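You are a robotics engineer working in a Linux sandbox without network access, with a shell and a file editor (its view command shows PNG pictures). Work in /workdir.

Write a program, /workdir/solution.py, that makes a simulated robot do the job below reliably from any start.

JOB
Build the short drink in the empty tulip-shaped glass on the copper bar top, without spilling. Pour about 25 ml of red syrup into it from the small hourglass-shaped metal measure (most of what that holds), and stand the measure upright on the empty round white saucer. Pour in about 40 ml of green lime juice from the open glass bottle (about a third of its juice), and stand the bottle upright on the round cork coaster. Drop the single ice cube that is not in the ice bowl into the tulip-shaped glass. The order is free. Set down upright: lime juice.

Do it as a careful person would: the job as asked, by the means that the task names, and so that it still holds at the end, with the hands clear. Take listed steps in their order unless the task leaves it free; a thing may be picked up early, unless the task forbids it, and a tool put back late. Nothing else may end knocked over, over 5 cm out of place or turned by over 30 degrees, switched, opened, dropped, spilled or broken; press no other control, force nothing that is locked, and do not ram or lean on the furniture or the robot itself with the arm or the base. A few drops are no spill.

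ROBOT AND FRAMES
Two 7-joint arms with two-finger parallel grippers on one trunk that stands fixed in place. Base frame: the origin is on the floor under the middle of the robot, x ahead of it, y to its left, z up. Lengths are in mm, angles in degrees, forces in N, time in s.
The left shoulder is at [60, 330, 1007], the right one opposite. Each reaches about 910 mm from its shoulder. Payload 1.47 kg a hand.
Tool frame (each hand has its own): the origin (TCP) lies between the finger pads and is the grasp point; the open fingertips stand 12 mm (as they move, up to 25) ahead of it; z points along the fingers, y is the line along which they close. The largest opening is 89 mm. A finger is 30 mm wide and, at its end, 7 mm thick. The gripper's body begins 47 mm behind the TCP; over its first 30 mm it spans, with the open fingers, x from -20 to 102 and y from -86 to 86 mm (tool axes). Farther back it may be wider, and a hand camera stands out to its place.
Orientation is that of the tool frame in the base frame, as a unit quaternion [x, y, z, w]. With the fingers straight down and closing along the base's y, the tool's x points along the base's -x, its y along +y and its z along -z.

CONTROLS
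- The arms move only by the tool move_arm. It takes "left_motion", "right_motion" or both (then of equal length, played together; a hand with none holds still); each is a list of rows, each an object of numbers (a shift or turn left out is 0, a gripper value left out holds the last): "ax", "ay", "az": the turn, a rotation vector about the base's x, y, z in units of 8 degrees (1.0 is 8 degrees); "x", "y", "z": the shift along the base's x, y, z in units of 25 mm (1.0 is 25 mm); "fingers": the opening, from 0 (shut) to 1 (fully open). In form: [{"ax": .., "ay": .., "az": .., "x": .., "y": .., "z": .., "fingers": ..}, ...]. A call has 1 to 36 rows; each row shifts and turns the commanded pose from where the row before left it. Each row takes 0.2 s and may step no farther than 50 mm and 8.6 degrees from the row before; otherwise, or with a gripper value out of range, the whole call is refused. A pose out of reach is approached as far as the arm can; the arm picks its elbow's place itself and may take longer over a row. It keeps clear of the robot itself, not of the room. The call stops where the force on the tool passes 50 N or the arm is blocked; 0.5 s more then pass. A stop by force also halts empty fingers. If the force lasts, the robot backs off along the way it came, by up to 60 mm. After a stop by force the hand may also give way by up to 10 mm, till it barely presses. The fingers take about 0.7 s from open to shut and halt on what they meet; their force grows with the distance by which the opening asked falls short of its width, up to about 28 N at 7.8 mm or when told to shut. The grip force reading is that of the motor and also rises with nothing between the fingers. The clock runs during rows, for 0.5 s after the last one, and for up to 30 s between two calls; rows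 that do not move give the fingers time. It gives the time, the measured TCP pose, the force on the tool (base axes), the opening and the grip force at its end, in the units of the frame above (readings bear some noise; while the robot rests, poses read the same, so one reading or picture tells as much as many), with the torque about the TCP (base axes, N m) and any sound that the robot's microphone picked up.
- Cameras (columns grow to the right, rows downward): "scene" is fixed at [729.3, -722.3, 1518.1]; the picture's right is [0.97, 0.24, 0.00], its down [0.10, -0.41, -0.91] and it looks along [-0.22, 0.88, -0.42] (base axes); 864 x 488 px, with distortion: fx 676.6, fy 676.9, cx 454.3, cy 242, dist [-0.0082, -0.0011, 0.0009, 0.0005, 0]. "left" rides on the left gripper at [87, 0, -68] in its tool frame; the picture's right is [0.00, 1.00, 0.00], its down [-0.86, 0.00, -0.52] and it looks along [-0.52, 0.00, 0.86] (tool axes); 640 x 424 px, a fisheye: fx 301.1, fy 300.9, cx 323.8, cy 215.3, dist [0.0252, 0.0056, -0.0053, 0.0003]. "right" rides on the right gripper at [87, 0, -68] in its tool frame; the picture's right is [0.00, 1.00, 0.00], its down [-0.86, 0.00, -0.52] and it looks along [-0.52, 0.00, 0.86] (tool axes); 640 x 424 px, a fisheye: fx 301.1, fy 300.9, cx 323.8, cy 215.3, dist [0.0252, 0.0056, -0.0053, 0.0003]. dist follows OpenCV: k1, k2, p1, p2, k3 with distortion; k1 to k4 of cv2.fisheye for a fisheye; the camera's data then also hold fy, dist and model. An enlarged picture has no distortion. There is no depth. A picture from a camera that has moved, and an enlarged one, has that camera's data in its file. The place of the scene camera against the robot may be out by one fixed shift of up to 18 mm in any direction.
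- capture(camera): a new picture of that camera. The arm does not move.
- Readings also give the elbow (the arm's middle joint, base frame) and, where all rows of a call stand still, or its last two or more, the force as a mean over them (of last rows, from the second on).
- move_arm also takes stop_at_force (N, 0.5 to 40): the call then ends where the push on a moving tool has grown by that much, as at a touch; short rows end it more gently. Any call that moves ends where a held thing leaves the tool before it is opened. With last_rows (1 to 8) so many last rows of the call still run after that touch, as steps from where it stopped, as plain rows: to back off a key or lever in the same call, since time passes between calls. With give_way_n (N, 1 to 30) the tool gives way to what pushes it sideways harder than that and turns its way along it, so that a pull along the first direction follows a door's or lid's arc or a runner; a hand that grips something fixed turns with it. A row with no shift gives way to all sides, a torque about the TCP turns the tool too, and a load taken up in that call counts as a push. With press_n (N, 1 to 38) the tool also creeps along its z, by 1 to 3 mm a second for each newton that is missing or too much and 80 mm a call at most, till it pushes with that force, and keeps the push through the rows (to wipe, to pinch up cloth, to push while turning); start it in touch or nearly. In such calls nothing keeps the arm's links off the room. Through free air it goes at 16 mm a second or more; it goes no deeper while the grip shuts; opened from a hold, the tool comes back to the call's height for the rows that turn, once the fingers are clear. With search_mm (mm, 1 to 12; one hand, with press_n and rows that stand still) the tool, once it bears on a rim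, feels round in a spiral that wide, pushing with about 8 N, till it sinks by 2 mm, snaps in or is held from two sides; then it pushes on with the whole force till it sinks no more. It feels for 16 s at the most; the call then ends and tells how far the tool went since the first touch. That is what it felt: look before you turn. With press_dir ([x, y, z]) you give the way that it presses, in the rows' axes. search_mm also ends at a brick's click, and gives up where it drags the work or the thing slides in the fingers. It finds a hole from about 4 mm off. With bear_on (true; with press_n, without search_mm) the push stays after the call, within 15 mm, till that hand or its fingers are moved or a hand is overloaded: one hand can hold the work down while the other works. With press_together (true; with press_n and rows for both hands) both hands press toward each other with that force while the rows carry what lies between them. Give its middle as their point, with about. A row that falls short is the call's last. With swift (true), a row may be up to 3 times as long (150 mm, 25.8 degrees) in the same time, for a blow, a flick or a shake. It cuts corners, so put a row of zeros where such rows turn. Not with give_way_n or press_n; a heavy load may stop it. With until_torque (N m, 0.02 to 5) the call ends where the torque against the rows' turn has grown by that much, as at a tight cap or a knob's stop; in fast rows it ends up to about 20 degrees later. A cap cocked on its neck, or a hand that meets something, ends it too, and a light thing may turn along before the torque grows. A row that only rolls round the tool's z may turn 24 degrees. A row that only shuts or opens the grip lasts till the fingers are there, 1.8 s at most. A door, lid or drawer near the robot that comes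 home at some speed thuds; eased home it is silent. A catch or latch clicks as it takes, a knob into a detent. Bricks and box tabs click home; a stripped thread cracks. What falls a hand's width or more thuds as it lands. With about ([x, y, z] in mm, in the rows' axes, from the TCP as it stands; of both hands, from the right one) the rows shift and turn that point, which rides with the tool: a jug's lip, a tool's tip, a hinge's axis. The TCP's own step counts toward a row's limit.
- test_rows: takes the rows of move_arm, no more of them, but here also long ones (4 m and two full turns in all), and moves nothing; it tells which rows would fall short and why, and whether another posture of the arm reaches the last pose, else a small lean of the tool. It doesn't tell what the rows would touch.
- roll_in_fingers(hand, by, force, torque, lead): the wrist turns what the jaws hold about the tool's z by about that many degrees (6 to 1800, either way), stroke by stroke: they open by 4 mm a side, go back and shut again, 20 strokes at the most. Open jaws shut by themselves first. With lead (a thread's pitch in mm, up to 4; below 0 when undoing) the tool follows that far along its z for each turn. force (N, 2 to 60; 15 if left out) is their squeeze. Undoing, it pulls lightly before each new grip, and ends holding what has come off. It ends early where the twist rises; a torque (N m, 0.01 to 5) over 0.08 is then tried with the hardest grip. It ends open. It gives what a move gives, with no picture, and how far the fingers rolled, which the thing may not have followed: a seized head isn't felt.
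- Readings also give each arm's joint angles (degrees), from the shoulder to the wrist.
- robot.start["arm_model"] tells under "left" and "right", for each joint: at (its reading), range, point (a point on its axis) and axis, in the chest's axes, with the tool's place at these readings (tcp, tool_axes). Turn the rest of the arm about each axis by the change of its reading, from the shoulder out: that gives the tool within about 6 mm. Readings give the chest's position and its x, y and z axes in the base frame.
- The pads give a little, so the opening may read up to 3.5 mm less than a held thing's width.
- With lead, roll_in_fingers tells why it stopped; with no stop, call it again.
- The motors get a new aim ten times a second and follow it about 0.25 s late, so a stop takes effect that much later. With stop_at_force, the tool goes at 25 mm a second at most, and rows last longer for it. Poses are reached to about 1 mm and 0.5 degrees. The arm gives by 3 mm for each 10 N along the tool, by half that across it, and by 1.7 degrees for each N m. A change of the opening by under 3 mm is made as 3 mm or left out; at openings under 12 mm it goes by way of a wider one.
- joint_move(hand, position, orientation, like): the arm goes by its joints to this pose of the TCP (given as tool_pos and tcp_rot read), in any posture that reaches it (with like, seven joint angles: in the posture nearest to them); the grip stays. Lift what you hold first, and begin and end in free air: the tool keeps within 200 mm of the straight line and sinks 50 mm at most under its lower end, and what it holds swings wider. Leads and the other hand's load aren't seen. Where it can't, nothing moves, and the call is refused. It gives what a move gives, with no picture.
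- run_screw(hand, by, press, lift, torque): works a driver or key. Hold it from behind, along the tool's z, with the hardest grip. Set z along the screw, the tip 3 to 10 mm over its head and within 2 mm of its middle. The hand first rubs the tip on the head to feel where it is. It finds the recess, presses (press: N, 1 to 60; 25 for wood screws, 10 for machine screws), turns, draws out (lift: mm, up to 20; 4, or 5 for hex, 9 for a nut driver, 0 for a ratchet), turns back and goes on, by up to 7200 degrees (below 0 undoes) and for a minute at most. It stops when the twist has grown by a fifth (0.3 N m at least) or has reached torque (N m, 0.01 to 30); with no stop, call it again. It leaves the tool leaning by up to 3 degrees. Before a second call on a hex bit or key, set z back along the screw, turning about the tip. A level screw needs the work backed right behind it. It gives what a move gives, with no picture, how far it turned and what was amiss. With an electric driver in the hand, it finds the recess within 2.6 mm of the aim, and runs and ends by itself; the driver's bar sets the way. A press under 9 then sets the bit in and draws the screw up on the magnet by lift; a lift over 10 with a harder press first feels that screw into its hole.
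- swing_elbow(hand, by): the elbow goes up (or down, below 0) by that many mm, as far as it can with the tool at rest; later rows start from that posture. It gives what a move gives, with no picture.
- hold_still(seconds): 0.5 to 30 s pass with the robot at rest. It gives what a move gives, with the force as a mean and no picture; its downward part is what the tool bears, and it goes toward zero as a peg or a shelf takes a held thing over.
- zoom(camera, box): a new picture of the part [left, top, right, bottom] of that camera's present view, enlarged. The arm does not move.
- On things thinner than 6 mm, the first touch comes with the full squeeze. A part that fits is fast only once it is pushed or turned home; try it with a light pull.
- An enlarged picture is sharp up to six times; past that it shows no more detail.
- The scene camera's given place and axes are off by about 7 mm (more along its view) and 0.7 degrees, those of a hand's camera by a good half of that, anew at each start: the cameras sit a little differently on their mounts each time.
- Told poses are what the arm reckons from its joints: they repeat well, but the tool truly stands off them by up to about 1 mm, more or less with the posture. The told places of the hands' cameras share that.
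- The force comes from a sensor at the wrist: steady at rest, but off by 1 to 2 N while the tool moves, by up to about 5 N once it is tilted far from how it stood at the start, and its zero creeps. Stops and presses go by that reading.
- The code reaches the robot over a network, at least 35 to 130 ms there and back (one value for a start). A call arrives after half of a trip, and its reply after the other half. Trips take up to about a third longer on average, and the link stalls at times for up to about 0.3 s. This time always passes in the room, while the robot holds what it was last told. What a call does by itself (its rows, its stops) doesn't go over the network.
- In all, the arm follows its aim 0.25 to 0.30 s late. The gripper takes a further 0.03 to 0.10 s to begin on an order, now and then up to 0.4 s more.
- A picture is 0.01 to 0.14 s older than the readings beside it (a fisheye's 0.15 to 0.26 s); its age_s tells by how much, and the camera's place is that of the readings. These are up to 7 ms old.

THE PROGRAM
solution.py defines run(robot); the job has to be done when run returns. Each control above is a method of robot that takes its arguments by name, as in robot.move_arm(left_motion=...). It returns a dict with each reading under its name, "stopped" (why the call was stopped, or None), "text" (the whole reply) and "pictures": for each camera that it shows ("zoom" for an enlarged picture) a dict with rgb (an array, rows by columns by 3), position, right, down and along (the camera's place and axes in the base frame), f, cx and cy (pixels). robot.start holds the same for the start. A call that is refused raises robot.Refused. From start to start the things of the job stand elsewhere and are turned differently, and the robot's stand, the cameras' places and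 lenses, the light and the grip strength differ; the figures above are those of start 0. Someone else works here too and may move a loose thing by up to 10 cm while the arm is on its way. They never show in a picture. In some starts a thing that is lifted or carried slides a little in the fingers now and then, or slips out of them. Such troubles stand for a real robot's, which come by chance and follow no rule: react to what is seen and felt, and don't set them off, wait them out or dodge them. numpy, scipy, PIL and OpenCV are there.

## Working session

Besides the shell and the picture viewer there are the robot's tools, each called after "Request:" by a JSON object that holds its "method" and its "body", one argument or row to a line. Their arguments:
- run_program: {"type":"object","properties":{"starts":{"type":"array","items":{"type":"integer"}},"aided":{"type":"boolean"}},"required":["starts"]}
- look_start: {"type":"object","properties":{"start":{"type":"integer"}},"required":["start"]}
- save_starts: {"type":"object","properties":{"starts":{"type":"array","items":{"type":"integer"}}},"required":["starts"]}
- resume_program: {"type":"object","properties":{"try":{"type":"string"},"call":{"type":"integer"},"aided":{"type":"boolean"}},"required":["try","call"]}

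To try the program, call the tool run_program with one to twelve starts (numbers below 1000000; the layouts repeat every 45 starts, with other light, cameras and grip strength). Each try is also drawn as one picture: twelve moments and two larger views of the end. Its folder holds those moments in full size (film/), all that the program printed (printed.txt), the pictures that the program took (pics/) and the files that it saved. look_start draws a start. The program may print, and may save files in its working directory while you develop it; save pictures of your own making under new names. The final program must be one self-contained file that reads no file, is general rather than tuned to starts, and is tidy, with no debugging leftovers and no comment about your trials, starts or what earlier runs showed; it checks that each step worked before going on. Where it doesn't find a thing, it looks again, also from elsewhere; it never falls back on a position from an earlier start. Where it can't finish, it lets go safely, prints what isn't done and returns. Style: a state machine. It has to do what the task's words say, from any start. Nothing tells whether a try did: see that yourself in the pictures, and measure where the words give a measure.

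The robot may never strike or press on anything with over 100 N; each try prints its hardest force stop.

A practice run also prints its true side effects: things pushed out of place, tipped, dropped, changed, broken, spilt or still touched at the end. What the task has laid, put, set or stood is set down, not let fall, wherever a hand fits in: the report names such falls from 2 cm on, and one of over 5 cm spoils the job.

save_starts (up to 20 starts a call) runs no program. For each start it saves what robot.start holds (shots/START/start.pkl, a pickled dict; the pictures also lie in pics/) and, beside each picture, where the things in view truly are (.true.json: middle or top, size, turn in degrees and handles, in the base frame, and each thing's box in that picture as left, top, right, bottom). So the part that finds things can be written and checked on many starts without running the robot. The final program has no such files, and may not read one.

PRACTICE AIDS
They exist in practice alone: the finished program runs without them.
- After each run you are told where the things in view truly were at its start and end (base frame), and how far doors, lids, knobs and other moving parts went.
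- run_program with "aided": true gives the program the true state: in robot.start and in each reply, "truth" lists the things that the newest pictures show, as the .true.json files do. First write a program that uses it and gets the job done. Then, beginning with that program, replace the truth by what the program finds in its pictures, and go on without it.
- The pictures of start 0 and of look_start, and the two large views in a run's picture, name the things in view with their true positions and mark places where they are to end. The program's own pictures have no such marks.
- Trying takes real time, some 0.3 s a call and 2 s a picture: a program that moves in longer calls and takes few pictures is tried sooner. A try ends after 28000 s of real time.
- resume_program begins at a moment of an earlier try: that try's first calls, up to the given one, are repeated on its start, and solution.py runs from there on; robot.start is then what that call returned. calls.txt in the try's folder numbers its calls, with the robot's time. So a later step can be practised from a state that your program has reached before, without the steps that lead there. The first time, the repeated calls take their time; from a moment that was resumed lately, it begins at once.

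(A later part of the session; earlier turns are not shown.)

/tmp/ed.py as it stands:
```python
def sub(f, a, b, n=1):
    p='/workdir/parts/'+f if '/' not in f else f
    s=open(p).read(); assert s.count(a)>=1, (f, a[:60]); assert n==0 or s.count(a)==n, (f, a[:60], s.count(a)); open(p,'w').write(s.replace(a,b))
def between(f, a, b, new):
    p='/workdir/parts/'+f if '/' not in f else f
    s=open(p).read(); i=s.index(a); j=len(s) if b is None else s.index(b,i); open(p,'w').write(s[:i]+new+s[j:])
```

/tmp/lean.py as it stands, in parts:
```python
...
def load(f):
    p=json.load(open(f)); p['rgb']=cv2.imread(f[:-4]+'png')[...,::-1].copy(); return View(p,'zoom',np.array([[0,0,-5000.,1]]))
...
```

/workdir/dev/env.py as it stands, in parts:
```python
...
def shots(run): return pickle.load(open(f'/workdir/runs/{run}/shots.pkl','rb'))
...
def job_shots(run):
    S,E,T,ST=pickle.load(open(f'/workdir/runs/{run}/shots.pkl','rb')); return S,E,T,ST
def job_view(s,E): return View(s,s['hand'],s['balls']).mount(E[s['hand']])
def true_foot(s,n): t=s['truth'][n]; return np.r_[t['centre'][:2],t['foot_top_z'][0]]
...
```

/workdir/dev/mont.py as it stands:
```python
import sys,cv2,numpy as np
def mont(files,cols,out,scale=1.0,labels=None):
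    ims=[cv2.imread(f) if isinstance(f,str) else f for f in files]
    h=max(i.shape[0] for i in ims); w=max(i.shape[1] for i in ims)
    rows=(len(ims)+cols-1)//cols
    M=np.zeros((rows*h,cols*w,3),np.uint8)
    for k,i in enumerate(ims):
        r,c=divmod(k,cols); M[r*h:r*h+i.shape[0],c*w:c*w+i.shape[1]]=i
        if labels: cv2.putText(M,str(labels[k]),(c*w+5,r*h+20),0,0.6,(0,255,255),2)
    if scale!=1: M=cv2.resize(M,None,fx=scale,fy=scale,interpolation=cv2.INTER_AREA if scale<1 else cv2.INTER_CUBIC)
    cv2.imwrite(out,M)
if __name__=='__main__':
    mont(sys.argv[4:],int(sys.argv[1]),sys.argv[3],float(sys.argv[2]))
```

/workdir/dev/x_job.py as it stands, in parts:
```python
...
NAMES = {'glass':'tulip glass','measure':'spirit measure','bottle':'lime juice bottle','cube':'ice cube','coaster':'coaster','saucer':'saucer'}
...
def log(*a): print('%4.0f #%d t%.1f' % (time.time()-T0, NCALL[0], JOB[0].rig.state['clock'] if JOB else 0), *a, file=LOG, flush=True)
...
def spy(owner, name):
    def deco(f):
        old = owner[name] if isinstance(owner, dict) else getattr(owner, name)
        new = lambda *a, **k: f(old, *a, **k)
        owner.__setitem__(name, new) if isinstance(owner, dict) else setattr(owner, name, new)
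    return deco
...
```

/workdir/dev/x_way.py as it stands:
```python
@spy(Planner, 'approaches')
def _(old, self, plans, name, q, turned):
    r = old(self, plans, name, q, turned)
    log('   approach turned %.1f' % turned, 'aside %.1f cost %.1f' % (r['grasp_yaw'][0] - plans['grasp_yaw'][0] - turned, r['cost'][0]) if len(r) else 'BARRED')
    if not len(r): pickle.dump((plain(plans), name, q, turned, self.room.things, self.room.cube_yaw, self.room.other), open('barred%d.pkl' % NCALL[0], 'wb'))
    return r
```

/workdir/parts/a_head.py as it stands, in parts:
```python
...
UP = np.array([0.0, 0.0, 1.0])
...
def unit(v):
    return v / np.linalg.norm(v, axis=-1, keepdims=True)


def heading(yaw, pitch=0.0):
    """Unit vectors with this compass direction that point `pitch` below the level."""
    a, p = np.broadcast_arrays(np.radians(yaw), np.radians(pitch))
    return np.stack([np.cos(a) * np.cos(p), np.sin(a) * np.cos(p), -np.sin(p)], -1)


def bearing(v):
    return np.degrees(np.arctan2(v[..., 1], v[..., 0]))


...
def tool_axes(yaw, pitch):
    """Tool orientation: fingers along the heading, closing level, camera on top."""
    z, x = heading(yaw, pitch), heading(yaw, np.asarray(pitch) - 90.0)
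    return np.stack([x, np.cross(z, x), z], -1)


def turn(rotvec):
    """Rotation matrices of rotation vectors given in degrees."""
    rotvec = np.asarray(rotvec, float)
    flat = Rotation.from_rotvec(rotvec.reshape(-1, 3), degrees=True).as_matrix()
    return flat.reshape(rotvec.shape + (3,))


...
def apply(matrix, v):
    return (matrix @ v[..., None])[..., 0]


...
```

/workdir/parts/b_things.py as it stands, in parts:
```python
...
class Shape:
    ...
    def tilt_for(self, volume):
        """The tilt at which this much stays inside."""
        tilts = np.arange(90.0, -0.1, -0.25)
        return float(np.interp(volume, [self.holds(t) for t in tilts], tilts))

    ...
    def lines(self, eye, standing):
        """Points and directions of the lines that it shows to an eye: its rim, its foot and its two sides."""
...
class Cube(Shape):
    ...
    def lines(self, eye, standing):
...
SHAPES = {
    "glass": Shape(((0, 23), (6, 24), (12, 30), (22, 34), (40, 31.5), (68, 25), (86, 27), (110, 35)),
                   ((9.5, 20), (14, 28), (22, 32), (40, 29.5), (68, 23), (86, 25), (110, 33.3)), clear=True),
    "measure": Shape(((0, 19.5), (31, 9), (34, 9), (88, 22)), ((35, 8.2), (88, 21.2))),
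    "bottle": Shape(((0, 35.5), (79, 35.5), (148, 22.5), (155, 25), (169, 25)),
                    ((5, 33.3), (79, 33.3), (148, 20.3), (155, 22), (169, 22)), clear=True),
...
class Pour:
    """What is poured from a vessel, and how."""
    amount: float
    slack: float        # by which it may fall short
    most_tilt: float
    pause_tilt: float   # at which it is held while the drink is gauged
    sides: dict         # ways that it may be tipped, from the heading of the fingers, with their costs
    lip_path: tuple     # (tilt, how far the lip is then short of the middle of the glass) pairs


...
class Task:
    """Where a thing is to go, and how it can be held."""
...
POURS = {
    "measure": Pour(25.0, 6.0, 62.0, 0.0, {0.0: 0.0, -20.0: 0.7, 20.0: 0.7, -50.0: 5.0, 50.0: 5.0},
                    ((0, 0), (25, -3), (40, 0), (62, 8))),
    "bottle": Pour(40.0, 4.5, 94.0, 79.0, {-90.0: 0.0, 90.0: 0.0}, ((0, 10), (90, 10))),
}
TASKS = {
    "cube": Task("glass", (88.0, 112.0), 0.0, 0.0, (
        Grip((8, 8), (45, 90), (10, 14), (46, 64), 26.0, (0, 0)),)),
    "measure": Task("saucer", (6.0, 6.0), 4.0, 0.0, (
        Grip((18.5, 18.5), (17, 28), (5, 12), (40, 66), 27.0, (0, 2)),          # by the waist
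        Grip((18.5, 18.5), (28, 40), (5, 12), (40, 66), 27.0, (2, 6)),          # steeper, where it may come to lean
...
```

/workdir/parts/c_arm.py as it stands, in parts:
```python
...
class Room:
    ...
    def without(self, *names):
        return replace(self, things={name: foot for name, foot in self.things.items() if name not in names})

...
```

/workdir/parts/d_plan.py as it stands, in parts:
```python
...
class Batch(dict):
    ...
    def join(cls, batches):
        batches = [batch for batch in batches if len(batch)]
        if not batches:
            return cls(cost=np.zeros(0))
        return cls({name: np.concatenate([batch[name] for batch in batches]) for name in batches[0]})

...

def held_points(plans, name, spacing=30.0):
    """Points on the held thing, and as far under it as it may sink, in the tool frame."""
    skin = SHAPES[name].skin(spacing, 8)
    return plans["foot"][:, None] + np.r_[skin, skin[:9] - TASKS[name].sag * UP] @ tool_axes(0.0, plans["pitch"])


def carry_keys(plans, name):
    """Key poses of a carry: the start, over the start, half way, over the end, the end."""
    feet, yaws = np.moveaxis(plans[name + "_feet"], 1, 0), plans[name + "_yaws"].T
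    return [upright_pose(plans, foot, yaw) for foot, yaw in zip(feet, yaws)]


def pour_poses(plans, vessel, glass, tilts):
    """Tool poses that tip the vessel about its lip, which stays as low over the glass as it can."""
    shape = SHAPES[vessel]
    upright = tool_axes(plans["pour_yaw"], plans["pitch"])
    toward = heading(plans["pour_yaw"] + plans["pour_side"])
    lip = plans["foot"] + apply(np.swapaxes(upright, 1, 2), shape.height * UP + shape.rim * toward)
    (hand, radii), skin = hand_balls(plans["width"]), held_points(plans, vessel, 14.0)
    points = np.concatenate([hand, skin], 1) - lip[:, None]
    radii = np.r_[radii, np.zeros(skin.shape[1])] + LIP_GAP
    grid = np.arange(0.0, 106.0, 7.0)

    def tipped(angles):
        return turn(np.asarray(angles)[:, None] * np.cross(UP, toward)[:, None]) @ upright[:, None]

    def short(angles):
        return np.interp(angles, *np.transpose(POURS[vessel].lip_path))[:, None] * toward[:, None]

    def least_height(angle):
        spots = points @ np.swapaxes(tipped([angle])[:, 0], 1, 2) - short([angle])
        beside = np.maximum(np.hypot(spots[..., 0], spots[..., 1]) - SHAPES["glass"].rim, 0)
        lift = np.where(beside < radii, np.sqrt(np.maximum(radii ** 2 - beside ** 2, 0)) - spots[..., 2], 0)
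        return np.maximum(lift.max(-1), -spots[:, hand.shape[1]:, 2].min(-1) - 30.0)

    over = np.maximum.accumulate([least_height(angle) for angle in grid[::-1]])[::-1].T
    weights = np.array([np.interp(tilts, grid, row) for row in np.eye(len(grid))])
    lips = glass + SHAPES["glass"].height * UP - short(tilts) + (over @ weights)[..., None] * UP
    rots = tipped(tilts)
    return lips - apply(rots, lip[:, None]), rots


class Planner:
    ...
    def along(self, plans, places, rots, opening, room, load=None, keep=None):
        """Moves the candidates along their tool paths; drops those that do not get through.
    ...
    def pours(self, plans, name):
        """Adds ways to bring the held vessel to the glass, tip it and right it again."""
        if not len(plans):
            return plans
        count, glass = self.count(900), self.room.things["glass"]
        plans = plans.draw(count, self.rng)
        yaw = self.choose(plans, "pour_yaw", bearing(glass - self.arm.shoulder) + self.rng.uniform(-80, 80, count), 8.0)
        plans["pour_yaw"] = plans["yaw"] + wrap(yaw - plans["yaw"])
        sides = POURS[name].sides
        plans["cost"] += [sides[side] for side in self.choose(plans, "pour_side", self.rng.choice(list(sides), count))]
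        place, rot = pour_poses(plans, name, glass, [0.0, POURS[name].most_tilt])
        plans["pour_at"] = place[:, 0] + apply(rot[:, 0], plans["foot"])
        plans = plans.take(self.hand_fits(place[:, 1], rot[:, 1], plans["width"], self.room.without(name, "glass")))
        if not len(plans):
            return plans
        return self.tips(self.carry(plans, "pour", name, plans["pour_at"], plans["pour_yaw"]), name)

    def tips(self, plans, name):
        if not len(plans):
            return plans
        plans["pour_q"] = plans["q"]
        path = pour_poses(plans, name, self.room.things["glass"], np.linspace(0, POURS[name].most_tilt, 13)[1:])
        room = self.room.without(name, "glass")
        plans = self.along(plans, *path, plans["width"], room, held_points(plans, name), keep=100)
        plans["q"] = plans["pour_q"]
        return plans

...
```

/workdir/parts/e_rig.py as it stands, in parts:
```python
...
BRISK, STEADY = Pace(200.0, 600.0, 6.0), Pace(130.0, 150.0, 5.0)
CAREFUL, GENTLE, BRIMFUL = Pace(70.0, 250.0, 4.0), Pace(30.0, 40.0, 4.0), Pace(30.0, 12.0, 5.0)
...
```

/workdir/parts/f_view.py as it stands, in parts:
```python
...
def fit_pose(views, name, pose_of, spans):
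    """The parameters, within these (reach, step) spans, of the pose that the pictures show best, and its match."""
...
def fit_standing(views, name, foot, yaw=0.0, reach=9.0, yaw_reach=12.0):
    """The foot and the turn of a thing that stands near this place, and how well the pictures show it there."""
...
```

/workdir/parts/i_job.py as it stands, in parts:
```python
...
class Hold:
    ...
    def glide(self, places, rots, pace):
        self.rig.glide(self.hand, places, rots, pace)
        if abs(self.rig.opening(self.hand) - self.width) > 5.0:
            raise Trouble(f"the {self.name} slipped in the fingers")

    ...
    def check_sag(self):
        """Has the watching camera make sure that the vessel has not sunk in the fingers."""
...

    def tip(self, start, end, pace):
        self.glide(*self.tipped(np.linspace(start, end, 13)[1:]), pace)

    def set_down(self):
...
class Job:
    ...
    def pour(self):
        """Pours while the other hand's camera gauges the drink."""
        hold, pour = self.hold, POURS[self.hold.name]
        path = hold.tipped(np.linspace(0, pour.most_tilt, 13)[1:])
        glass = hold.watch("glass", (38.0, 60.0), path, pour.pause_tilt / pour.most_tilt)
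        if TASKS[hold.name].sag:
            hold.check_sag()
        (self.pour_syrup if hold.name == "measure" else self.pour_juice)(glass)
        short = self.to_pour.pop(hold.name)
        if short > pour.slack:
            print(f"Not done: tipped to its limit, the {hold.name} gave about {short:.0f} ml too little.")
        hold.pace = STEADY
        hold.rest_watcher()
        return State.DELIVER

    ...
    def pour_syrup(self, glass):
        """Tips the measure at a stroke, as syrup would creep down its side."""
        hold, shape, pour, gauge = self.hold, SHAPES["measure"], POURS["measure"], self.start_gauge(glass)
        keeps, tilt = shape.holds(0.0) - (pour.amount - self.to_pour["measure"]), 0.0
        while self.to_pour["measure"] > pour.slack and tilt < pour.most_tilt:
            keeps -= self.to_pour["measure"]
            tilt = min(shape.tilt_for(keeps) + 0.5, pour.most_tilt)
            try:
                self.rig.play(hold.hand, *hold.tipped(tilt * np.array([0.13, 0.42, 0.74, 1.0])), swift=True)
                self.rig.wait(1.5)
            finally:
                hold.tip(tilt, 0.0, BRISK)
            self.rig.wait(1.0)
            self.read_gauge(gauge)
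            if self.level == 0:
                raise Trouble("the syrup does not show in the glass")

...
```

```bash
cd /workdir && export OMP_NUM_THREADS=1 OPENBLAS_NUM_THREADS=1 && cp -r parts /tmp/parts_v6a && python3 - <<'EOF'
exec(open('/tmp/ed.py').read())
sub('b_things.py','''    pause_tilt: float   # at which it is held while the drink is gauged
''','''    pause_tilt: float   # at which it is held while the drink is gauged
    dip: float          # of the room kept under it, this much is given up once it is seen not to have sunk
''')
sub('b_things.py','Pour(25.0, 6.0, 62.0, 0.0, {','Pour(25.0, 6.0, 62.0, 0.0, 14.0, {')
sub('b_things.py','Pour(40.0, 4.5, 94.0, 79.0, {','Pour(40.0, 4.5, 94.0, 79.0, 0.0, {')
sub('b_things.py','Task("saucer", (6.0, 6.0), 4.0, 0.0, (','Task("saucer", (6.0, 6.0), 4.0, 14.0, (')
between('d_plan.py','def held_points(','def carry_keys(','''def held_points(plans, name, spacing=30.0, dip=0.0):
    """Points on the held thing, and as far under it as it may sink, less the dip, in the tool frame."""
    skin = SHAPES[name].skin(spacing, 8)
    points = np.r_[skin, skin[:9] - (TASKS[name].sag - dip) * UP]
    return plans["foot"][:, None] + points @ tool_axes(0.0, plans["pitch"])


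''')
sub('d_plan.py','held_points(plans, vessel, 14.0)','held_points(plans, vessel, 14.0, POURS[vessel].dip)')
sub('d_plan.py','plans["pour_at"] = place[:, 0] + apply(rot[:, 0], plans["foot"])','plans["pour_at"] = place[:, 0] + apply(rot[:, 0], plans["foot"]) + POURS[name].dip * UP')
sub('d_plan.py','''        room = self.room.without(name, "glass")
        plans = self.along(plans, *path, plans["width"], room, held_points(plans, name), keep=100)
''','''        load = held_points(plans, name, dip=POURS[name].dip)
        plans = self.along(plans, *path, plans["width"], self.room.without(name, "glass"), load, keep=100)
''')
sub('i_job.py','''        if TASKS[hold.name].sag:
            hold.check_sag()
''','''        hold.check_sag()
''')
sub('i_job.py','''    def tip(self, start, end, pace):
        self.glide(*self.tipped(np.linspace(start, end, 13)[1:]), pace)
''','''    def tip(self, start, end, pace, rise=0.0):
        shares = np.linspace(0, 1, 13)[1:]
        places, rots = self.tipped(start + shares * (end - start))
        self.glide(places + rise * shares[:, None] * UP, rots, pace)
''')
sub('i_job.py','''            tilt = min(shape.tilt_for(keeps) + 0.5, pour.most_tilt)
''','''            tilt = min(shape.tilt_for(keeps) + 0.5, pour.most_tilt)
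            hold.glide(*hold.tipped([0.0]), BRIMFUL)
''')
sub('i_job.py','hold.tip(tilt, 0.0, BRISK)','hold.tip(tilt, 0.0, BRISK, pour.dip)')
EOF
awk 'length>120' parts/*.py; grep -n "def check_sag" -A12 parts/i_job.py; grep -n "def fit_sunk" -A10 parts/*.py
cat > dev/x_sunk.py <<'EOF'
@spy(G, 'fit_pose')
def _(old, views, name, pose_of, spans):
    r = old(views, name, pose_of, spans)
    if len(spans) == 2: log('   sunk fit', name, r[0] + [15, 0], 'match %.2f' % r[1], 'tilt', (TRUTH.get(NAMES[name]) or {}).get('tilt'))
    return r
EOF
python3 dev/build.py dev/x_job.py dev/x_way.py dev/x_sunk.py
```

```text
96:    def check_sag(self):
97-        """Has the watching camera make sure that the vessel has not sunk in the fingers."""
98-        place, rot = self.rig.pose(self.hand)
99-        foot = place + rot @ self.plan["foot"][0]
100-        view = self.scout.close_up(self.watcher, foot + SHAPES[self.name].height / 2 * UP, 130.0)
101-        sunk = fit_sunk(view, self.name, foot)
102-        if sunk > 8.0:
103-            self.plan["foot"] = self.plan["foot"] - sunk * UP @ rot
104-            raise Trouble(f"the {self.name} has sunk in the fingers")
105-
106-    def tipped(self, tilts):
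107-        places, rots = pour_poses(self.plan, self.name, self.room.things["glass"], tilts)
108-        return places[0], rots[0]
parts/f_view.py:193:def fit_sunk(view, name, foot):
parts/f_view.py-194-    """How far a vessel that is held upright hangs under this place of its foot; 0 unless the picture shows it."""
parts/f_view.py-195-    middle, aside = 15.0, np.cross(UP, heading(bearing(foot - view.position)))
parts/f_view.py-196-
parts/f_view.py-197-    def pose_of(x):
parts/f_view.py-198-        return foot - (middle + x[:, :1]) * UP + x[:, 1:] * aside, np.tile(np.eye(3), (len(x), 1, 1))
parts/f_view.py-199-
parts/f_view.py-200-    x, match = fit_pose([view], name, pose_of, [(24.0, 1.5), (6.0, 1.5)])
parts/f_view.py-201-    return middle + x[0] if match > 0.2 else 0.0
parts/f_view.py-202-
parts/f_view.py-203-
2119 lines
```

Request:
{"method": "run_program", "body": {
  "starts": [210,168,195,171,119],
  "aided": true
}}

```text
start 210: the program ran to its end; ended at 447 s after 248 calls; force stops 0; side effects: none; picture: runs/089_start210/film.png
truly, at the start (base frame, mm): spirit measure middle [426.0, 130.0, 984.0], turned -171.0 degrees; tulip glass middle [526.0, 117.0, 995.0], turned -86.0 degrees; saucer middle [720.0, 226.0, 950.0], turned -99.0 degrees; lime juice bottle middle [469.0, 219.0, 1025.0], turned -14.0 degrees; coaster middle [867.0, -33.0, 943.0], turned -70.0 degrees; ice cube middle [415.0, -105.0, 952.0], turned -44.0 degrees; mint sprig middle [438.0, 390.0, 1106.0], turned 64.0 degrees; long mocktail middle [438.0, 390.0, 1018.0], turned 90.0 degrees; nozzle cap middle [525.0, -288.0, 1113.0], turned 90.0 degrees; juice cup middle [472.0, -182.0, 975.0], turned 90.0 degrees; bottle cap middle [406.0, 516.0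, 1106.0], turned 100.0 degrees; nozzle cap middle [489.0, 486.0, 1113.0], turned 90.0 degrees; hibiscus syrup bottle middle [525.0, -288.0, 1021.0], turned 90.0 degrees; tin lid middle [666.0, -156.0, 1085.0], turned 118.0 degrees; cocktail strainer middle [418.0, -271.0, 947.0], turned 90.0 degrees; tea syrup bottle middle [489.0, 486.0, 1021.0], turned 90.0 degrees
truly, at the end (base frame, mm): spirit measure middle [719.0, 223.0, 990.0], turned -177.0 degrees; tulip glass middle [526.0, 117.0, 995.0], turned -86.0 degrees; saucer middle [720.0, 226.0, 950.0], turned -99.0 degrees; lime juice bottle middle [869.0, -34.0, 1030.0], turned -34.0 degrees; coaster middle [867.0, -33.0, 943.0], turned -70.0 degrees; ice cube middle [531.0, 118.0, 972.0], turned -27.0 degrees; bottle cap middle [406.0, 516.0, 1106.0], turned 100.0 degrees; nozzle cap middle [489.0, 486.0, 1113.0], turned 90.0 degrees; tea carafe middle [460.0, -660.0, 1065.0], turned 90.0 degrees; tin lid middle [627.0, 485.0, 1085.0], turned 59.0 degrees; steel straw middle [435.0, -780.0, 1043.0], turned 108.0 degrees; mint sprig middle [438.0, 390.0, 1106.0], turned 64.0 degrees; shaker top middle [450.0, -535.0, 1004.0], turned 90.0 degrees; highball glass middle [630.0, -635.0, 1018.0], turned 90.0 degrees; tea syrup bottle middle [489.0, 486.0, 1021.0], turned 90.0 degrees; glass bottle middle [406.0, 516.0, 1025.0], turned 100.0 degrees
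truly, parts that move: tea cupboard drawer slides from 0 (shut) to 475 (open) mm: 0 at the start, 0 to 0 on the way, 0 at the end

start 168: the program ran to its end; ended at 463 s after 245 calls; force stops 0; side effects: none; picture: runs/089_start168/film.png
truly, at the start (base frame, mm): spirit measure middle [687.0, 257.0, 984.0], turned 101.0 degrees; tulip glass middle [385.0, -42.0, 995.0], turned -4.0 degrees; saucer middle [832.0, 344.0, 950.0], turned 74.0 degrees; lime juice bottle middle [603.0, 130.0, 1025.0], turned 91.0 degrees; coaster middle [643.0, 16.0, 943.0], turned 80.0 degrees; ice cube middle [484.0, 141.0, 952.0], turned -93.0 degrees; nozzle cap middle [525.0, -288.0, 1113.0], turned 90.0 degrees; mint sprig middle [438.0, 390.0, 1106.0], turned 64.0 degrees; juice cup middle [472.0, -182.0, 975.0], turned 90.0 degrees; hibiscus syrup bottle middle [525.0, -288.0, 1021.0], turned 90.0 degrees; cocktail strainer middle [418.0, -271.0, 947.0], turned 90.0 degrees; tin lid middle [666.0, -156.0, 1085.0], turned 118.0 degrees; bottle cap middle [406.0, 516.0, 1106.0], turned 100.0 degrees; long mocktail middle [438.0, 390.0, 1018.0], turned 90.0 degrees; nozzle cap middle [489.0, 486.0, 1113.0], turned 90.0 degrees; tea tin middle [666.0, -156.0, 1015.0], turned 118.0 degrees
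truly, at the end (base frame, mm): spirit measure middle [826.0, 342.0, 990.0], turned 124.0 degrees; tulip glass middle [385.0, -42.0, 995.0], turned -4.0 degrees; saucer middle [832.0, 344.0, 950.0], turned 74.0 degrees; lime juice bottle middle [643.0, 14.0, 1030.0], turned 89.0 degrees; coaster middle [643.0, 16.0, 943.0], turned 80.0 degrees; bottle cap middle [406.0, 516.0, 1106.0], turned 100.0 degrees; nozzle cap middle [489.0, 486.0, 1113.0], turned 90.0 degrees; tea carafe middle [460.0, -660.0, 1065.0], turned 90.0 degrees; tin lid middle [627.0, 485.0, 1085.0], turned 59.0 degrees; steel straw middle [435.0, -780.0, 1043.0], turned 108.0 degrees; steel straw middle [440.0, -788.0, 1043.0], turned -38.0 degrees; steel straw middle [415.0, -810.0, 1044.0], turned -144.0 degrees; mint sprig middle [438.0, 390.0, 1106.0], turned 64.0 degrees; shaker top middle [450.0, -535.0, 1004.0], turned 90.0 degrees; highball glass middle [630.0, -635.0, 1018.0], turned 90.0 degrees; tea syrup bottle middle [489.0, 486.0, 1021.0], turned 90.0 degrees

start 195: the program ran to its end; ended at 613 s after 355 calls; force stops 0; side effects: none; picture: runs/089_start195/film.png
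truly, at the start (base frame, mm): spirit measure middle [612.0, 333.0, 984.0], turned 158.0 degrees; tulip glass middle [559.0, 95.0, 995.0], turned -157.0 degrees; saucer middle [756.0, 224.0, 950.0], turned 150.0 degrees; lime juice bottle middle [403.0, 16.0, 1025.0], turned 136.0 degrees; coaster middle [762.0, 26.0, 943.0], turned -73.0 degrees; ice cube middle [474.0, 114.0, 952.0], turned -111.0 degrees; mint sprig middle [438.0, 390.0, 1106.0], turned 64.0 degrees; nozzle cap middle [525.0, -288.0, 1113.0], turned 90.0 degrees; juice cup middle [472.0, -182.0, 975.0], turned 90.0 degrees; hibiscus syrup bottle middle [525.0, -288.0, 1021.0], turned 90.0 degrees; cocktail strainer middle [418.0, -271.0, 947.0], turned 90.0 degrees; long mocktail middle [438.0, 390.0, 1018.0], turned 90.0 degrees; tin lid middle [666.0, -156.0, 1085.0], turned 118.0 degrees; bottle cap middle [406.0, 516.0, 1106.0], turned 100.0 degrees; nozzle cap middle [489.0, 486.0, 1113.0], turned 90.0 degrees; tea tin middle [666.0, -156.0, 1015.0], turned 118.0 degrees
truly, at the end (base frame, mm): spirit measure middle [758.0, 224.0, 990.0], turned 124.0 degrees; tulip glass middle [559.0, 95.0, 995.0], turned -157.0 degrees; saucer middle [756.0, 224.0, 950.0], turned 150.0 degrees; lime juice bottle middle [763.0, 25.0, 1030.0], turned 172.0 degrees; coaster middle [765.0, 25.0, 943.0], turned -73.0 degrees; bottle cap middle [406.0, 516.0, 1106.0], turned 100.0 degrees; nozzle cap middle [489.0, 486.0, 1113.0], turned 90.0 degrees; tea carafe middle [460.0, -660.0, 1065.0], turned 90.0 degrees; tin lid middle [627.0, 485.0, 1085.0], turned 59.0 degrees; steel straw middle [435.0, -780.0, 1043.0], turned 108.0 degrees; steel straw middle [440.0, -788.0, 1043.0], turned -38.0 degrees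; steel straw middle [415.0, -810.0, 1044.0], turned -144.0 degrees; mint sprig middle [438.0, 390.0, 1106.0], turned 64.0 degrees; shaker top middle [450.0, -535.0, 1004.0], turned 90.0 degrees; highball glass middle [630.0, -635.0, 1018.0], turned 90.0 degrees; tea syrup bottle middle [489.0, 486.0, 1021.0], turned 90.0 degrees
Setback in state STAND: the coaster is not seen where it was.

start 171: the program ran to its end; ended at 665 s after 396 calls; force stops 0; side effects: spilled 70 ml or g; something was spilt; picture: runs/089_start171/film.png
truly, at the start (base frame, mm): spirit measure middle [581.0, 326.0, 984.0], turned 64.0 degrees; tulip glass middle [539.0, 1.0, 995.0], turned 3.0 degrees; saucer middle [808.0, 184.0, 950.0], turned -3.0 degrees; lime juice bottle middle [429.0, 68.0, 1025.0], turned -30.0 degrees; coaster middle [562.0, 189.0, 943.0], turned -90.0 degrees; ice cube middle [482.0, -65.0, 952.0], turned 155.0 degrees; mint sprig middle [438.0, 390.0, 1106.0], turned 64.0 degrees; long mocktail middle [438.0, 390.0, 1018.0], turned 90.0 degrees; bottle cap middle [406.0, 516.0, 1106.0], turned 100.0 degrees; nozzle cap middle [489.0, 486.0, 1113.0], turned 90.0 degrees; nozzle cap middle [525.0, -288.0, 1113.0], turned 90.0 degrees; juice cup middle [472.0, -182.0, 975.0], turned 90.0 degrees; glass bottle middle [406.0, 516.0, 1025.0], turned 100.0 degrees; tea syrup bottle middle [489.0, 486.0, 1021.0], turned 90.0 degrees; hibiscus syrup bottle middle [525.0, -288.0, 1021.0], turned 90.0 degrees; tin lid middle [666.0, -156.0, 1085.0], turned 118.0 degrees
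truly, at the end (base frame, mm): spirit measure middle [807.0, 185.0, 990.0], turned 43.0 degrees; tulip glass middle [534.0, -22.0, 995.0], turned 11.0 degrees; saucer middle [808.0, 184.0, 950.0], turned -3.0 degrees; lime juice bottle middle [560.0, 190.0, 1030.0], turned -35.0 degrees; coaster middle [559.0, 189.0, 943.0], turned -90.0 degrees; bottle cap middle [406.0, 516.0, 1106.0], turned 100.0 degrees; nozzle cap middle [489.0, 486.0, 1113.0], turned 90.0 degrees; tea carafe middle [460.0, -660.0, 1065.0], turned 90.0 degrees; tin lid middle [627.0, 485.0, 1085.0], turned 59.0 degrees; steel straw middle [435.0, -780.0, 1043.0], turned 108.0 degrees; steel straw middle [440.0, -788.0, 1043.0], turned -38.0 degrees; mint sprig middle [438.0, 390.0, 1106.0], turned 64.0 degrees; shaker top middle [450.0, -535.0, 1004.0], turned 90.0 degrees; tea syrup bottle middle [489.0, 486.0, 1021.0], turned 90.0 degrees; highball glass middle [630.0, -635.0, 1018.0], turned 90.0 degrees; glass bottle middle [406.0, 516.0, 1025.0], turned 100.0 degrees
Not done: tipped to its limit, the bottle gave about 40 ml too little.
Setback in state DELIVER: the left arm did not get through: out of reach.
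Setback in state RECOVER: the left arm did not get through: out of reach.
Setback in state RECOVER: the left arm did not get through: out of reach.

start 119: the program ran to its end; ended at 429 s after 247 calls; force stops 0; side effects: none; picture: runs/089_start119/film.png
truly, at the start (base frame, mm): spirit measure middle [382.0, 141.0, 984.0], turned -33.0 degrees; tulip glass middle [457.0, -48.0, 995.0], turned 167.0 degrees; saucer middle [715.0, 280.0, 950.0], turned -123.0 degrees; lime juice bottle middle [518.0, 259.0, 1025.0], turned 41.0 degrees; coaster middle [686.0, 10.0, 943.0], turned -66.0 degrees; ice cube middle [503.0, 103.0, 952.0], turned -158.0 degrees; mint sprig middle [438.0, 390.0, 1106.0], turned 64.0 degrees; long mocktail middle [438.0, 390.0, 1018.0], turned 90.0 degrees; bottle cap middle [406.0, 516.0, 1106.0], turned 100.0 degrees; nozzle cap middle [525.0, -288.0, 1113.0], turned 90.0 degrees; nozzle cap middle [489.0, 486.0, 1113.0], turned 90.0 degrees; juice cup middle [472.0, -182.0, 975.0], turned 90.0 degrees; hibiscus syrup bottle middle [525.0, -288.0, 1021.0], turned 90.0 degrees; glass bottle middle [406.0, 516.0, 1025.0], turned 100.0 degrees; cocktail strainer middle [418.0, -271.0, 947.0], turned 90.0 degrees; tea syrup bottle middle [489.0, 486.0, 1021.0], turned 90.0 degrees
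truly, at the end (base frame, mm): spirit measure middle [714.0, 282.0, 990.0], turned -10.0 degrees; tulip glass middle [457.0, -48.0, 995.0], turned 167.0 degrees; saucer middle [715.0, 280.0, 950.0], turned -123.0 degrees; lime juice bottle middle [685.0, 12.0, 1030.0], turned -13.0 degrees; coaster middle [686.0, 10.0, 943.0], turned -66.0 degrees; ice cube middle [454.0, -49.0, 973.0], turned -165.0 degrees; bottle cap middle [406.0, 516.0, 1106.0], turned 100.0 degrees; nozzle cap middle [489.0, 486.0, 1113.0], turned 90.0 degrees; tea carafe middle [460.0, -660.0, 1065.0], turned 90.0 degrees; tin lid middle [627.0, 485.0, 1085.0], turned 59.0 degrees; steel straw middle [435.0, -780.0, 1043.0], turned 108.0 degrees; steel straw middle [440.0, -788.0, 1043.0], turned -38.0 degrees; steel straw middle [415.0, -810.0, 1044.0], turned -144.0 degrees; mint sprig middle [438.0, 390.0, 1106.0], turned 64.0 degrees; shaker top middle [450.0, -535.0, 1004.0], turned 90.0 degrees; highball glass middle [630.0, -635.0, 1018.0], turned 90.0 degrees
```

```bash
cd /workdir && for s in 210 168 195 119; do echo == $s; grep -hE 'sunk|TROUBLE|MOVED|poured|lowered' runs/089_start$s/log.txt | cut -c6-130; done; echo == 171; grep -vE 'find |no aim' runs/089_start171/log.txt | cut -c6-190 | head -75
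```

```text
== 210
#120 t202.2    sunk fit measure [ 3.1 -1.7] match 0.26 tilt 1
#120 t202.2    sunk 3.1 true 2.0
#127 t216.2    level 0.0 -> 19.5, poured 23.1 ml
#143 t253.2    lowered [-0.2  0.   4.5]
#166 t293.1    sunk fit bottle [ 0.1 -0.5] match 0.34 tilt 0
#166 t293.1    sunk 0.1 true -0.9
#172 t306.2    level 20.3 -> 20.3, poured 0.0 ml
#176 t314.0    level 20.3 -> 21.4, poured 3.4 ml
#180 t322.1    level 21.4 -> 26.4, poured 19.2 ml
#184 t330.4    level 26.4 -> 31.5, poured 34.6 ml
#188 t338.8    level 31.5 -> 33.1, poured 39.3 ml
#207 t383.8    lowered [-0.1 -0.   2.2]
== 168
#122 t221.5    sunk fit measure [2.8 1.6] match 0.33 tilt 6
#122 t221.5    sunk 2.8 true 3.0
#129 t233.8    level 0.0 -> 22.0, poured 30.9 ml
#144 t272.4    lowered [-0.1 -0.2  4.9]
#174 t325.2    sunk fit bottle [-0.1  2. ] match 0.36 tilt 0
#174 t325.2    sunk -0.1 true -0.6
#180 t338.4    level 21.5 -> 21.5, poured 0.0 ml
#184 t346.3    level 21.5 -> 23.9, poured 7.7 ml
#188 t354.3    level 23.9 -> 26.5, poured 18.2 ml
#192 t362.5    level 26.5 -> 33.2, poured 35.9 ml
#208 t401.0    lowered [-0.2 -0.3  3.1]
== 195
#118 t200.2    sunk fit measure [ 2.8 -1.5] match 0.35 tilt 0
#118 t200.2    sunk 2.8 true 0.4
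#125 t212.4    level 0.0 -> 20.1, poured 24.9 ml
#138 t243.7    lowered [0.3 0.3 0.2]
#164 t288.7    sunk fit bottle [ 1.3 -1.1] match 0.27 tilt 0
#164 t288.7    sunk 1.3 true 0.2
#170 t301.7    level 20.3 -> 20.3, poured 0.0 ml
#174 t309.4    level 20.3 -> 22.2, poured 6.0 ml
#178 t317.2    level 22.2 -> 27.4, poured 22.3 ml
#182 t325.3    level 27.4 -> 30.5, poured 31.7 ml
#186 t333.4    level 30.5 -> 33.0, poured 39.0 ml
#197 t356.7   TROUBLE the coaster is not seen where it was
#209 t386.9    lowered [0.5 0.2 1.1]
#339 t589.1    MOVED coaster [762.0, 26.0, 943.0] [767.0, 26.0, 943.0]
#348 t601.1    lowered [-0.3 -0.4 36.6]
== 119
#120 t192.6    sunk fit measure [ 6.  -3.3] match 0.34 tilt 0
#120 t192.6    sunk 6.0 true -0.2
#127 t205.3    level 0.0 -> 20.9, poured 27.4 ml
#144 t245.1    lowered [-0.3 -0.2  3. ]
#170 t287.2    sunk fit bottle [ 3.1 -2.6] match 0.38 tilt 1
#170 t287.2    sunk 3.1 true 0.0
#176 t300.2    level 20.3 -> 20.3, poured 0.0 ml
#180 t307.7    level 20.3 -> 21.8, poured 4.7 ml
#184 t315.5    level 21.8 -> 27.2, poured 21.7 ml
#188 t323.4    level 27.2 -> 30.6, poured 32.0 ml
#192 t331.6    level 30.6 -> 34.5, poured 43.4 ml
#207 t366.8    lowered [ 0.3 -0.2  0.1]
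== 171
#0 t0.0 SURVEY
#95 t98.3 PLAN
#95 t98.3    plan mLP>S w27 p19 c8.0 | bLP>S w71 p15 c5.5 | cL>S w26 p46 c4.8
#95 t98.3 TAKE
#101 t136.4    confirm measure match 0.41 off [ 0.4 -0.9] err [0.8 0.6]
#101 t136.4    approach turned 0.0 aside 0.0 cost 0.7
#104 t146.2 BRING measure left width 27.6
#110 t194.1 POUR measure left width 25.6
#115 t201.9    watch right away 639 elev 37 from -99 hidden 0.00
#116 t201.9    confirm glass match 0.59 off [ 0.3 -0.2] err [0.9 0.5]
#117 t201.9    sunk fit measure [ 2.1 -0.3] match 0.46 tilt 2
#117 t201.9    sunk 2.1 true 2.8
#124 t214.2    level 0.0 -> 20.2, poured 25.2 ml
#128 t220.8 DELIVER measure left width 25.6
#131 t229.7 STAND measure left width 25.6
#132 t232.6    refused joint_move was refused: it found no way there; nothing moved
#132 t232.6    step right to [-42.6  30.8  10.5  58.6  78.5 110.2 -96.9] got [-26.9  18.7  -7.6  61.9  55.   88.9 -65.9] off inf
#136 t238.2    watch right away 818 elev 31 from -107 hidden 0.25
#137 t238.2    confirm saucer match 0.49 off [1.  0.9] err [1.9 2.5]
#140 t249.7    lowered [0.6 0.3 2.9]
#144 t254.7    confirm measure match 0.32 off [-0.2 -0.3] err [1.6 0.4]
#146 t259.1 TAKE
#155 t271.6    confirm bottle match 0.48 off [ 0.  -0.3] err [0.7 0.2]
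#155 t271.6    approach turned 0.0 aside 0.0 cost 0.4
#158 t278.7 BRING bottle left width 69.2
#160 t286.0 POUR bottle left width 68.4
#165 t294.0    watch right away 598 elev 29 from -130 hidden 0.00
#166 t294.0    confirm glass match 0.50 off [3.  2.9] err [3.6 3.6]
#167 t294.0    sunk fit bottle [19.8 -2. ] match 0.18 tilt 5
#167 t294.0    sunk 0.0 true 24.4
#173 t307.1    level 20.0 -> 20.0, poured 0.0 ml
#177 t314.6    level 20.0 -> 20.0, poured 0.0 ml
#181 t322.4    level 20.0 -> 20.0, poured 0.0 ml
#185 t330.5    level 20.0 -> 20.0, poured 0.0 ml
#189 t339.0    level 20.0 -> 20.0, poured 0.0 ml
#193 t347.5    level 20.0 -> 20.0, poured 0.0 ml
#197 t356.4    level 20.0 -> 20.0, poured 0.0 ml
#201 t365.6    level 20.0 -> 20.0, poured 0.0 ml
#201 t370.2    MOVED tulip glass [539.0, 1.0, 995.0] [540.0, -23.0, 995.0]
#207 t377.0 DELIVER bottle left width 68.4
#207 t381.0    MOVED tulip glass [540.0, -23.0, 995.0] [537.0, -21.0, 995.0]
#209 t383.8   TROUBLE the left arm did not get through: out of reach
#209 t383.8 RECOVER bottle left width 68.0
#212 t389.3   TROUBLE the left arm did not get through: out of reach
#212 t389.3 RECOVER bottle left width 68.0
#218 t401.6    MOVED tulip glass [537.0, -21.0, 995.0] [534.0, -22.0, 995.0]
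#221 t406.8   TROUBLE the left arm did not get through: out of reach
#221 t406.8 RECOVER bottle left width 68.0
#225 t412.0    lowered [ 0.1 -0.9 25.2]
#234 t427.4 SURVEY
#323 t519.2 PLAN
#323 t519.2    plan cR>S w26 p74 c7.8 | bR>S w71 p13 c3.4
#323 t519.2 TAKE
#330 t558.2    confirm cube match 0.66 off [-1.2 -0.3] err [0.2 0.8]
#330 t558.2    approach turned -4.3 aside -0.0 cost 3.3
#334 t567.8 DELIVER cube right width 26.0
#337 t575.4 DROP cube right width 26.0
#341 t582.9    step left to [  71.4  -31.5 -101.2   84.9   55.7   97.7  -87.2] got [-16.6  18.6 -48.6  82.5  95.3 131.4 -94.5] off 184
#342 t584.5    watch left away 723 elev 34 from 95 hidden 0.00
#343 t584.5    confirm glass match 0.45 off [-1.7  5.8] err [-1.2  6.5]
#349 t591.5    top changed 0.66, pale before 0.00 after 0.49
#357 t604.5 TAKE
#364 t614.6    confirm bottle match 0.50 off [-1.1 -1.3] err [-0.  -0.4]
#364 t614.6    approach turned 0.0 aside 0.0 cost 0.3
#367 t621.4 DELIVER bottle right width 68.4
#370 t628.3 STAND bottle right width 68.4
#378 t639.9    watch left away 543 elev 30 from 140 hidden 0.62
#379 t639.9    confirm coaster match 0.36 off [-6.3  2.9] err [-4.3  3.8]
#388 t653.3    lowered [ 0.3 -0.3 25.7]
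#392 t659.6    confirm bottle match 0.50 off [-1.6 -0.7] err [-0.6 -0.8]
#395 t665.2 END {} set()
```

View /workdir/runs/089_start171/film.png

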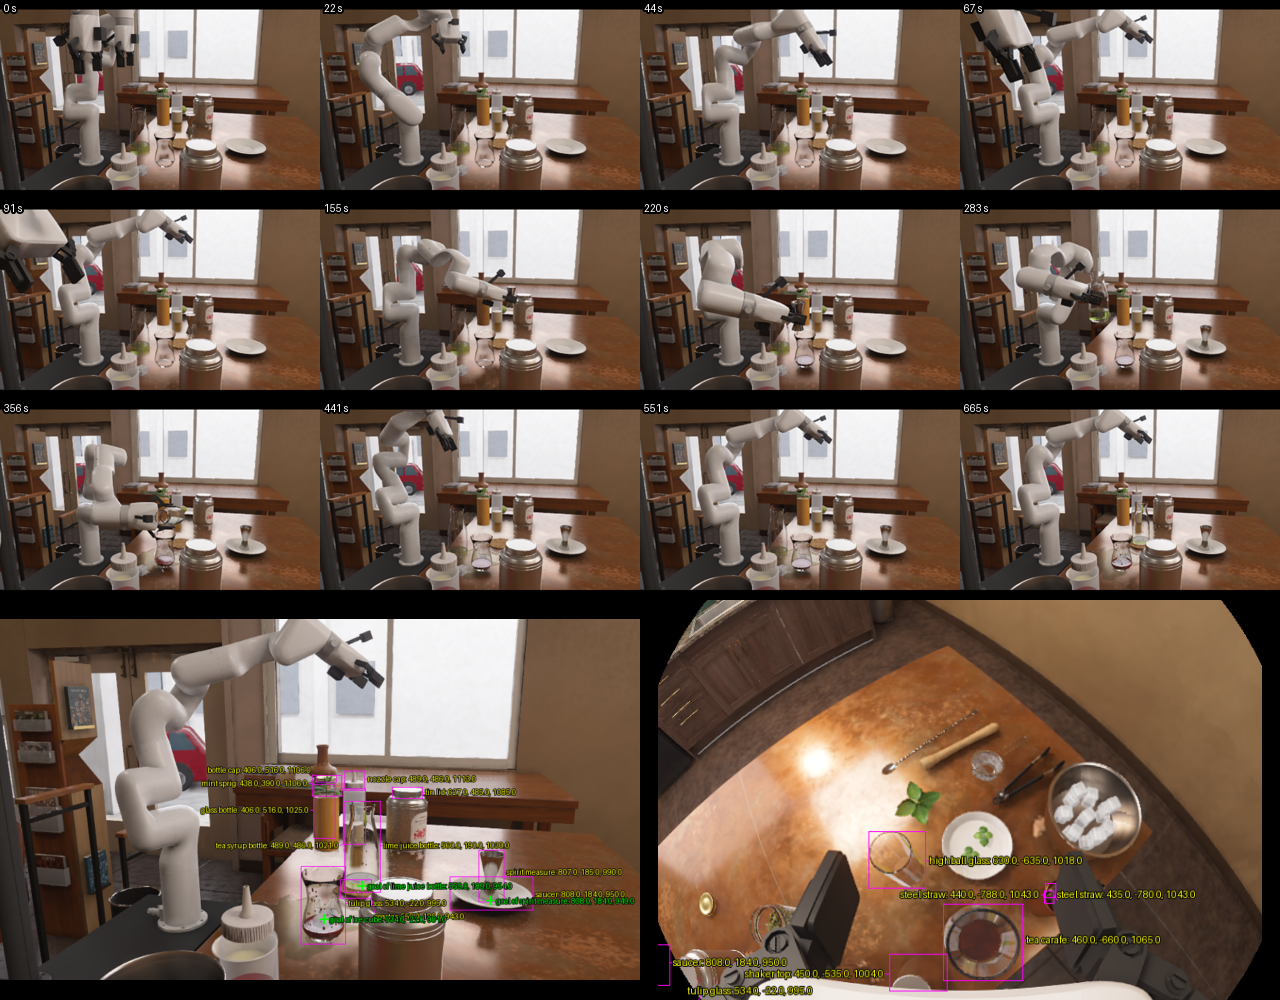

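```bash
cd /workdir && export OMP_NUM_THREADS=1 OPENBLAS_NUM_THREADS=1 && cat > /tmp/q40.py <<'EOF'
# collect the sag-check pictures of the aided runs
exec(open('/workdir/dev/env.py').read())
out=[]
for d in sorted(glob.glob('/workdir/runs/0[6-8]*')):
    run=os.path.basename(d)
    if not os.path.exists(d+'/shots.pkl') or not os.path.exists(d+'/log.txt'): continue
    calls=[int(l.split('#')[1].split()[0]) for l in open(d+'/log.txt') if '  sunk ' in l and 'fit' not in l and 'has sunk' not in l]
    if not calls: continue
    S,E,T,_=job_shots(run)
    for c in calls:
        i=[k for k,s in enumerate(S) if s['call']==c]
        if not i or not S[i[0]]['hold']: continue
        out.append((run,S[i[0]],S[i[0]-1],E))
pickle.dump(out,open('/tmp/sag.pkl','wb')); print(len(out))
EOF
python3 /tmp/q40.py; cat > /tmp/q41.py <<'EOF'
exec(open('/workdir/dev/env.py').read())
ims=[]
for run,s,g,E in pickle.load(open('/tmp/sag.pkl','rb')):
    name,hand,pl=s['hold']; place,rot=s['poses'][hand]; foot=place+rot@pl['foot']; t=s['truth'][name]
    gl=true_foot(s,'glass'); seen=fit_standing([job_view(g,E)],'glass',gl,reach=18.)[0]; off=seen-gl
    view=job_view(s,E); res=[]
    for shift,lean in ((0*off,0.),(off,0.),(off,12.)):
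        f=foot+shift; aside=np.cross(UP,heading(bearing(f-view.position)))
        def pose_of(x):
            R=turn(x[:,2:]*rot[:,1]); return place+shift+apply(R,foot-place-(15+x[:,:1])*UP)+x[:,1:2]*aside,R
        x,m=fit_pose([view],name,pose_of,[(24.,1.5),(4.5 if shift.any() else 6.,1.5),(lean,2.)]); res.append('%5.1f %4.1f %5.1f m%.2f'%(15+x[0],x[1],x[2],m))
    print(run[:3],run[9:].ljust(3),name[0],'true %5.1f t%2d'%(foot[2]+SHAPES[name].height/2-t['centre'][2],t['tilt']),'|',' | '.join(res),'| side %.1f'%abs(unit(foot-view.position)@rot[:,1]))
EOF
time python3 /tmp/q41.py
```

```text
24
070 164 b true   0.3 t 0 |   0.7 -0.1   0.0 m0.29 |   0.1 -1.1   0.0 m0.27 |   0.1 -1.1  -0.2 m0.27 | side 0.7
071 166 b true   0.1 t 0 |   1.3 -2.0   0.0 m0.32 |  -0.5 -0.2   0.0 m0.27 |  -0.5 -0.2   0.3 m0.27 | side 0.7
071 167 b true  -0.5 t 0 |   0.1 -1.3   0.0 m0.40 |  -0.1 -0.0   0.0 m0.38 |   0.0 -0.9   2.0 m0.38 | side 0.5
071 168 b true   1.4 t 0 |   2.6 -2.6   0.0 m0.24 |   6.0 -2.4   0.0 m0.21 |   6.0 -2.4   0.0 m0.21 | side 0.9
071 169 b true  -0.4 t 0 |   0.4 -1.7   0.0 m0.36 |  -0.6 -0.6   0.0 m0.30 |  -0.6 -0.6  -0.1 m0.30 | side 0.8
071 170 b true  -0.4 t 0 |  -1.3 -2.3   0.0 m0.33 |  -1.9  0.1   0.0 m0.33 |  -1.9  0.1   0.5 m0.33 | side 0.6
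071 171 b true   0.1 t 0 |  -2.5  1.1   0.0 m0.27 |  -2.0  1.5   0.0 m0.28 |  -2.0  1.5   0.0 m0.28 | side 0.8
071 172 b true  -0.1 t 0 |   0.3 -0.8   0.0 m0.35 |  -0.6 -0.3   0.0 m0.32 |  -0.6 -0.3   0.5 m0.32 | side 0.8
087 208 b true   0.5 t 1 |  -1.9 -2.8   0.0 m0.38 |  -3.0  0.0   0.0 m0.37 |  -3.0  0.0  -0.1 m0.37 | side 0.9
087 211 b true  -0.4 t 0 |   1.0  1.0   0.0 m0.33 |   0.0  1.8   0.0 m0.31 |   0.0  1.8   0.6 m0.31 | side 0.7
088 178 b true  -0.6 t 0 |   3.7 -6.0   0.0 m0.36 |  -1.4 -2.7   0.0 m0.28 |  -1.5 -1.7   1.6 m0.29 | side 0.8
088 208 b true   0.5 t 0 |  -0.7 -1.2   0.0 m0.32 |  -1.2  1.4   0.0 m0.33 |  -1.2  1.4   0.1 m0.33 | side 0.9
088 210 b true   1.4 t 0 |   1.3 -1.5   0.0 m0.30 |   0.6  1.2   0.0 m0.28 |   0.6  1.2   0.2 m0.28 | side 0.7
088 212 b true  -0.6 t 0 |   2.9 -2.6   0.0 m0.42 |  -0.4 -1.5   0.0 m0.35 |  -0.4 -1.5   0.1 m0.35 | side 0.7
089 119 m true  -0.2 t 0 |   6.0 -3.3   0.0 m0.34 |   1.2 -1.7   0.0 m0.26 |   1.3 -0.2  -2.3 m0.28 | side 0.7
089 119 b true   0.0 t 1 |   3.1 -2.6   0.0 m0.38 |   1.9  1.3   0.0 m0.27 |   1.9  1.3   0.4 m0.27 | side 0.8
089 168 m true   3.0 t 6 |   2.8  1.6   0.0 m0.33 |   1.8 -0.0   0.0 m0.30 |   2.7 -0.2  -8.2 m0.33 | side 0.0
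089 168 b true  -0.6 t 0 |  -0.1  2.0   0.0 m0.36 |  -0.6  4.5   0.0 m0.33 |  -0.6  4.5  -0.2 m0.33 | side 0.9
089 171 m true   2.8 t 2 |   2.1 -0.3   0.0 m0.46 |   2.8  1.0   0.0 m0.45 |   3.1  2.9  -3.8 m0.49 | side 0.6
089 171 b true  24.4 t 5 |  19.8 -2.0   0.0 m0.18 |  20.6 -1.7   0.0 m0.18 |  21.6  2.9   4.9 m0.26 | side 0.7
089 195 m true   0.4 t 0 |   2.8 -1.5   0.0 m0.35 |   0.2 -0.1   0.0 m0.31 |   0.1 -0.3   1.0 m0.31 | side 0.3
089 195 b true   0.2 t 0 |   1.3 -1.1   0.0 m0.27 |   0.1  2.4   0.0 m0.27 |   0.1  2.4  -0.1 m0.27 | side 0.8
089 210 m true   2.0 t 1 |   3.1 -1.7   0.0 m0.26 |   1.9 -0.7   0.0 m0.24 |   1.9 -0.7   0.2 m0.24 | side 0.2
089 210 b true  -0.9 t 0 |   0.1 -0.5   0.0 m0.34 |  -0.5  0.2   0.0 m0.30 |  -0.5  0.2   0.1 m0.30 | side 0.8
real	0m4.742s
user	0m4.401s
sys	0m0.602s
```

```bash
cd /workdir && export OMP_NUM_THREADS=1 OPENBLAS_NUM_THREADS=1 && cat > /tmp/q42.py <<'EOF'
exec(open('/workdir/dev/env.py').read())
res={'measure':[],'bottle':[]}
for d in sorted(glob.glob('/workdir/runs/0[4-8]*')):
    run=os.path.basename(d)
    if not os.path.exists(d+'/shots.pkl') or 75<=int(run[:3])<=85: continue
    try: S,E,T,_=job_shots(run)
    except Exception: continue
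    done=set()
    for s in S:
        if s.get('state')!='pour' or not s.get('hold') or s['hand']==s['hold'][1] or s['hold'][0] in done: continue
        name,hand,pl=s['hold']; place,rot=s['poses'][hand]; foot=place+rot@pl['foot']; done.add(name)
        eye=np.array(s['position']); pts=foot+SHAPES[name].lines(eye-foot,False)[0]; b=s['balls']; b=b[np.linalg.norm(b[:,:3]-eye,axis=1)>b[:,3]+5]
        u=unit(pts-eye); o=b[:,:3]-eye; ahead=u@o.T; hid=((o**2).sum(1)-ahead**2<b[:,3]**2)&(ahead>0)
        res[name].append(1-hid.any(1).mean())
for k,v in res.items(): print(k,len(v),np.round(np.sort(v)[:14]*100),'median %.2f'%np.median(v))
EOF
time python3 /tmp/q42.py
```

```text
measure 54 [34. 37. 39. 39. 39. 39. 41. 44. 45. 45. 46. 48. 48. 51.] median 0.61
bottle 53 [45. 53. 69. 70. 71. 74. 75. 76. 77. 77. 77. 78. 80. 80.] median 0.84
real	0m3.881s
user	0m0.773s
sys	0m2.103s
```

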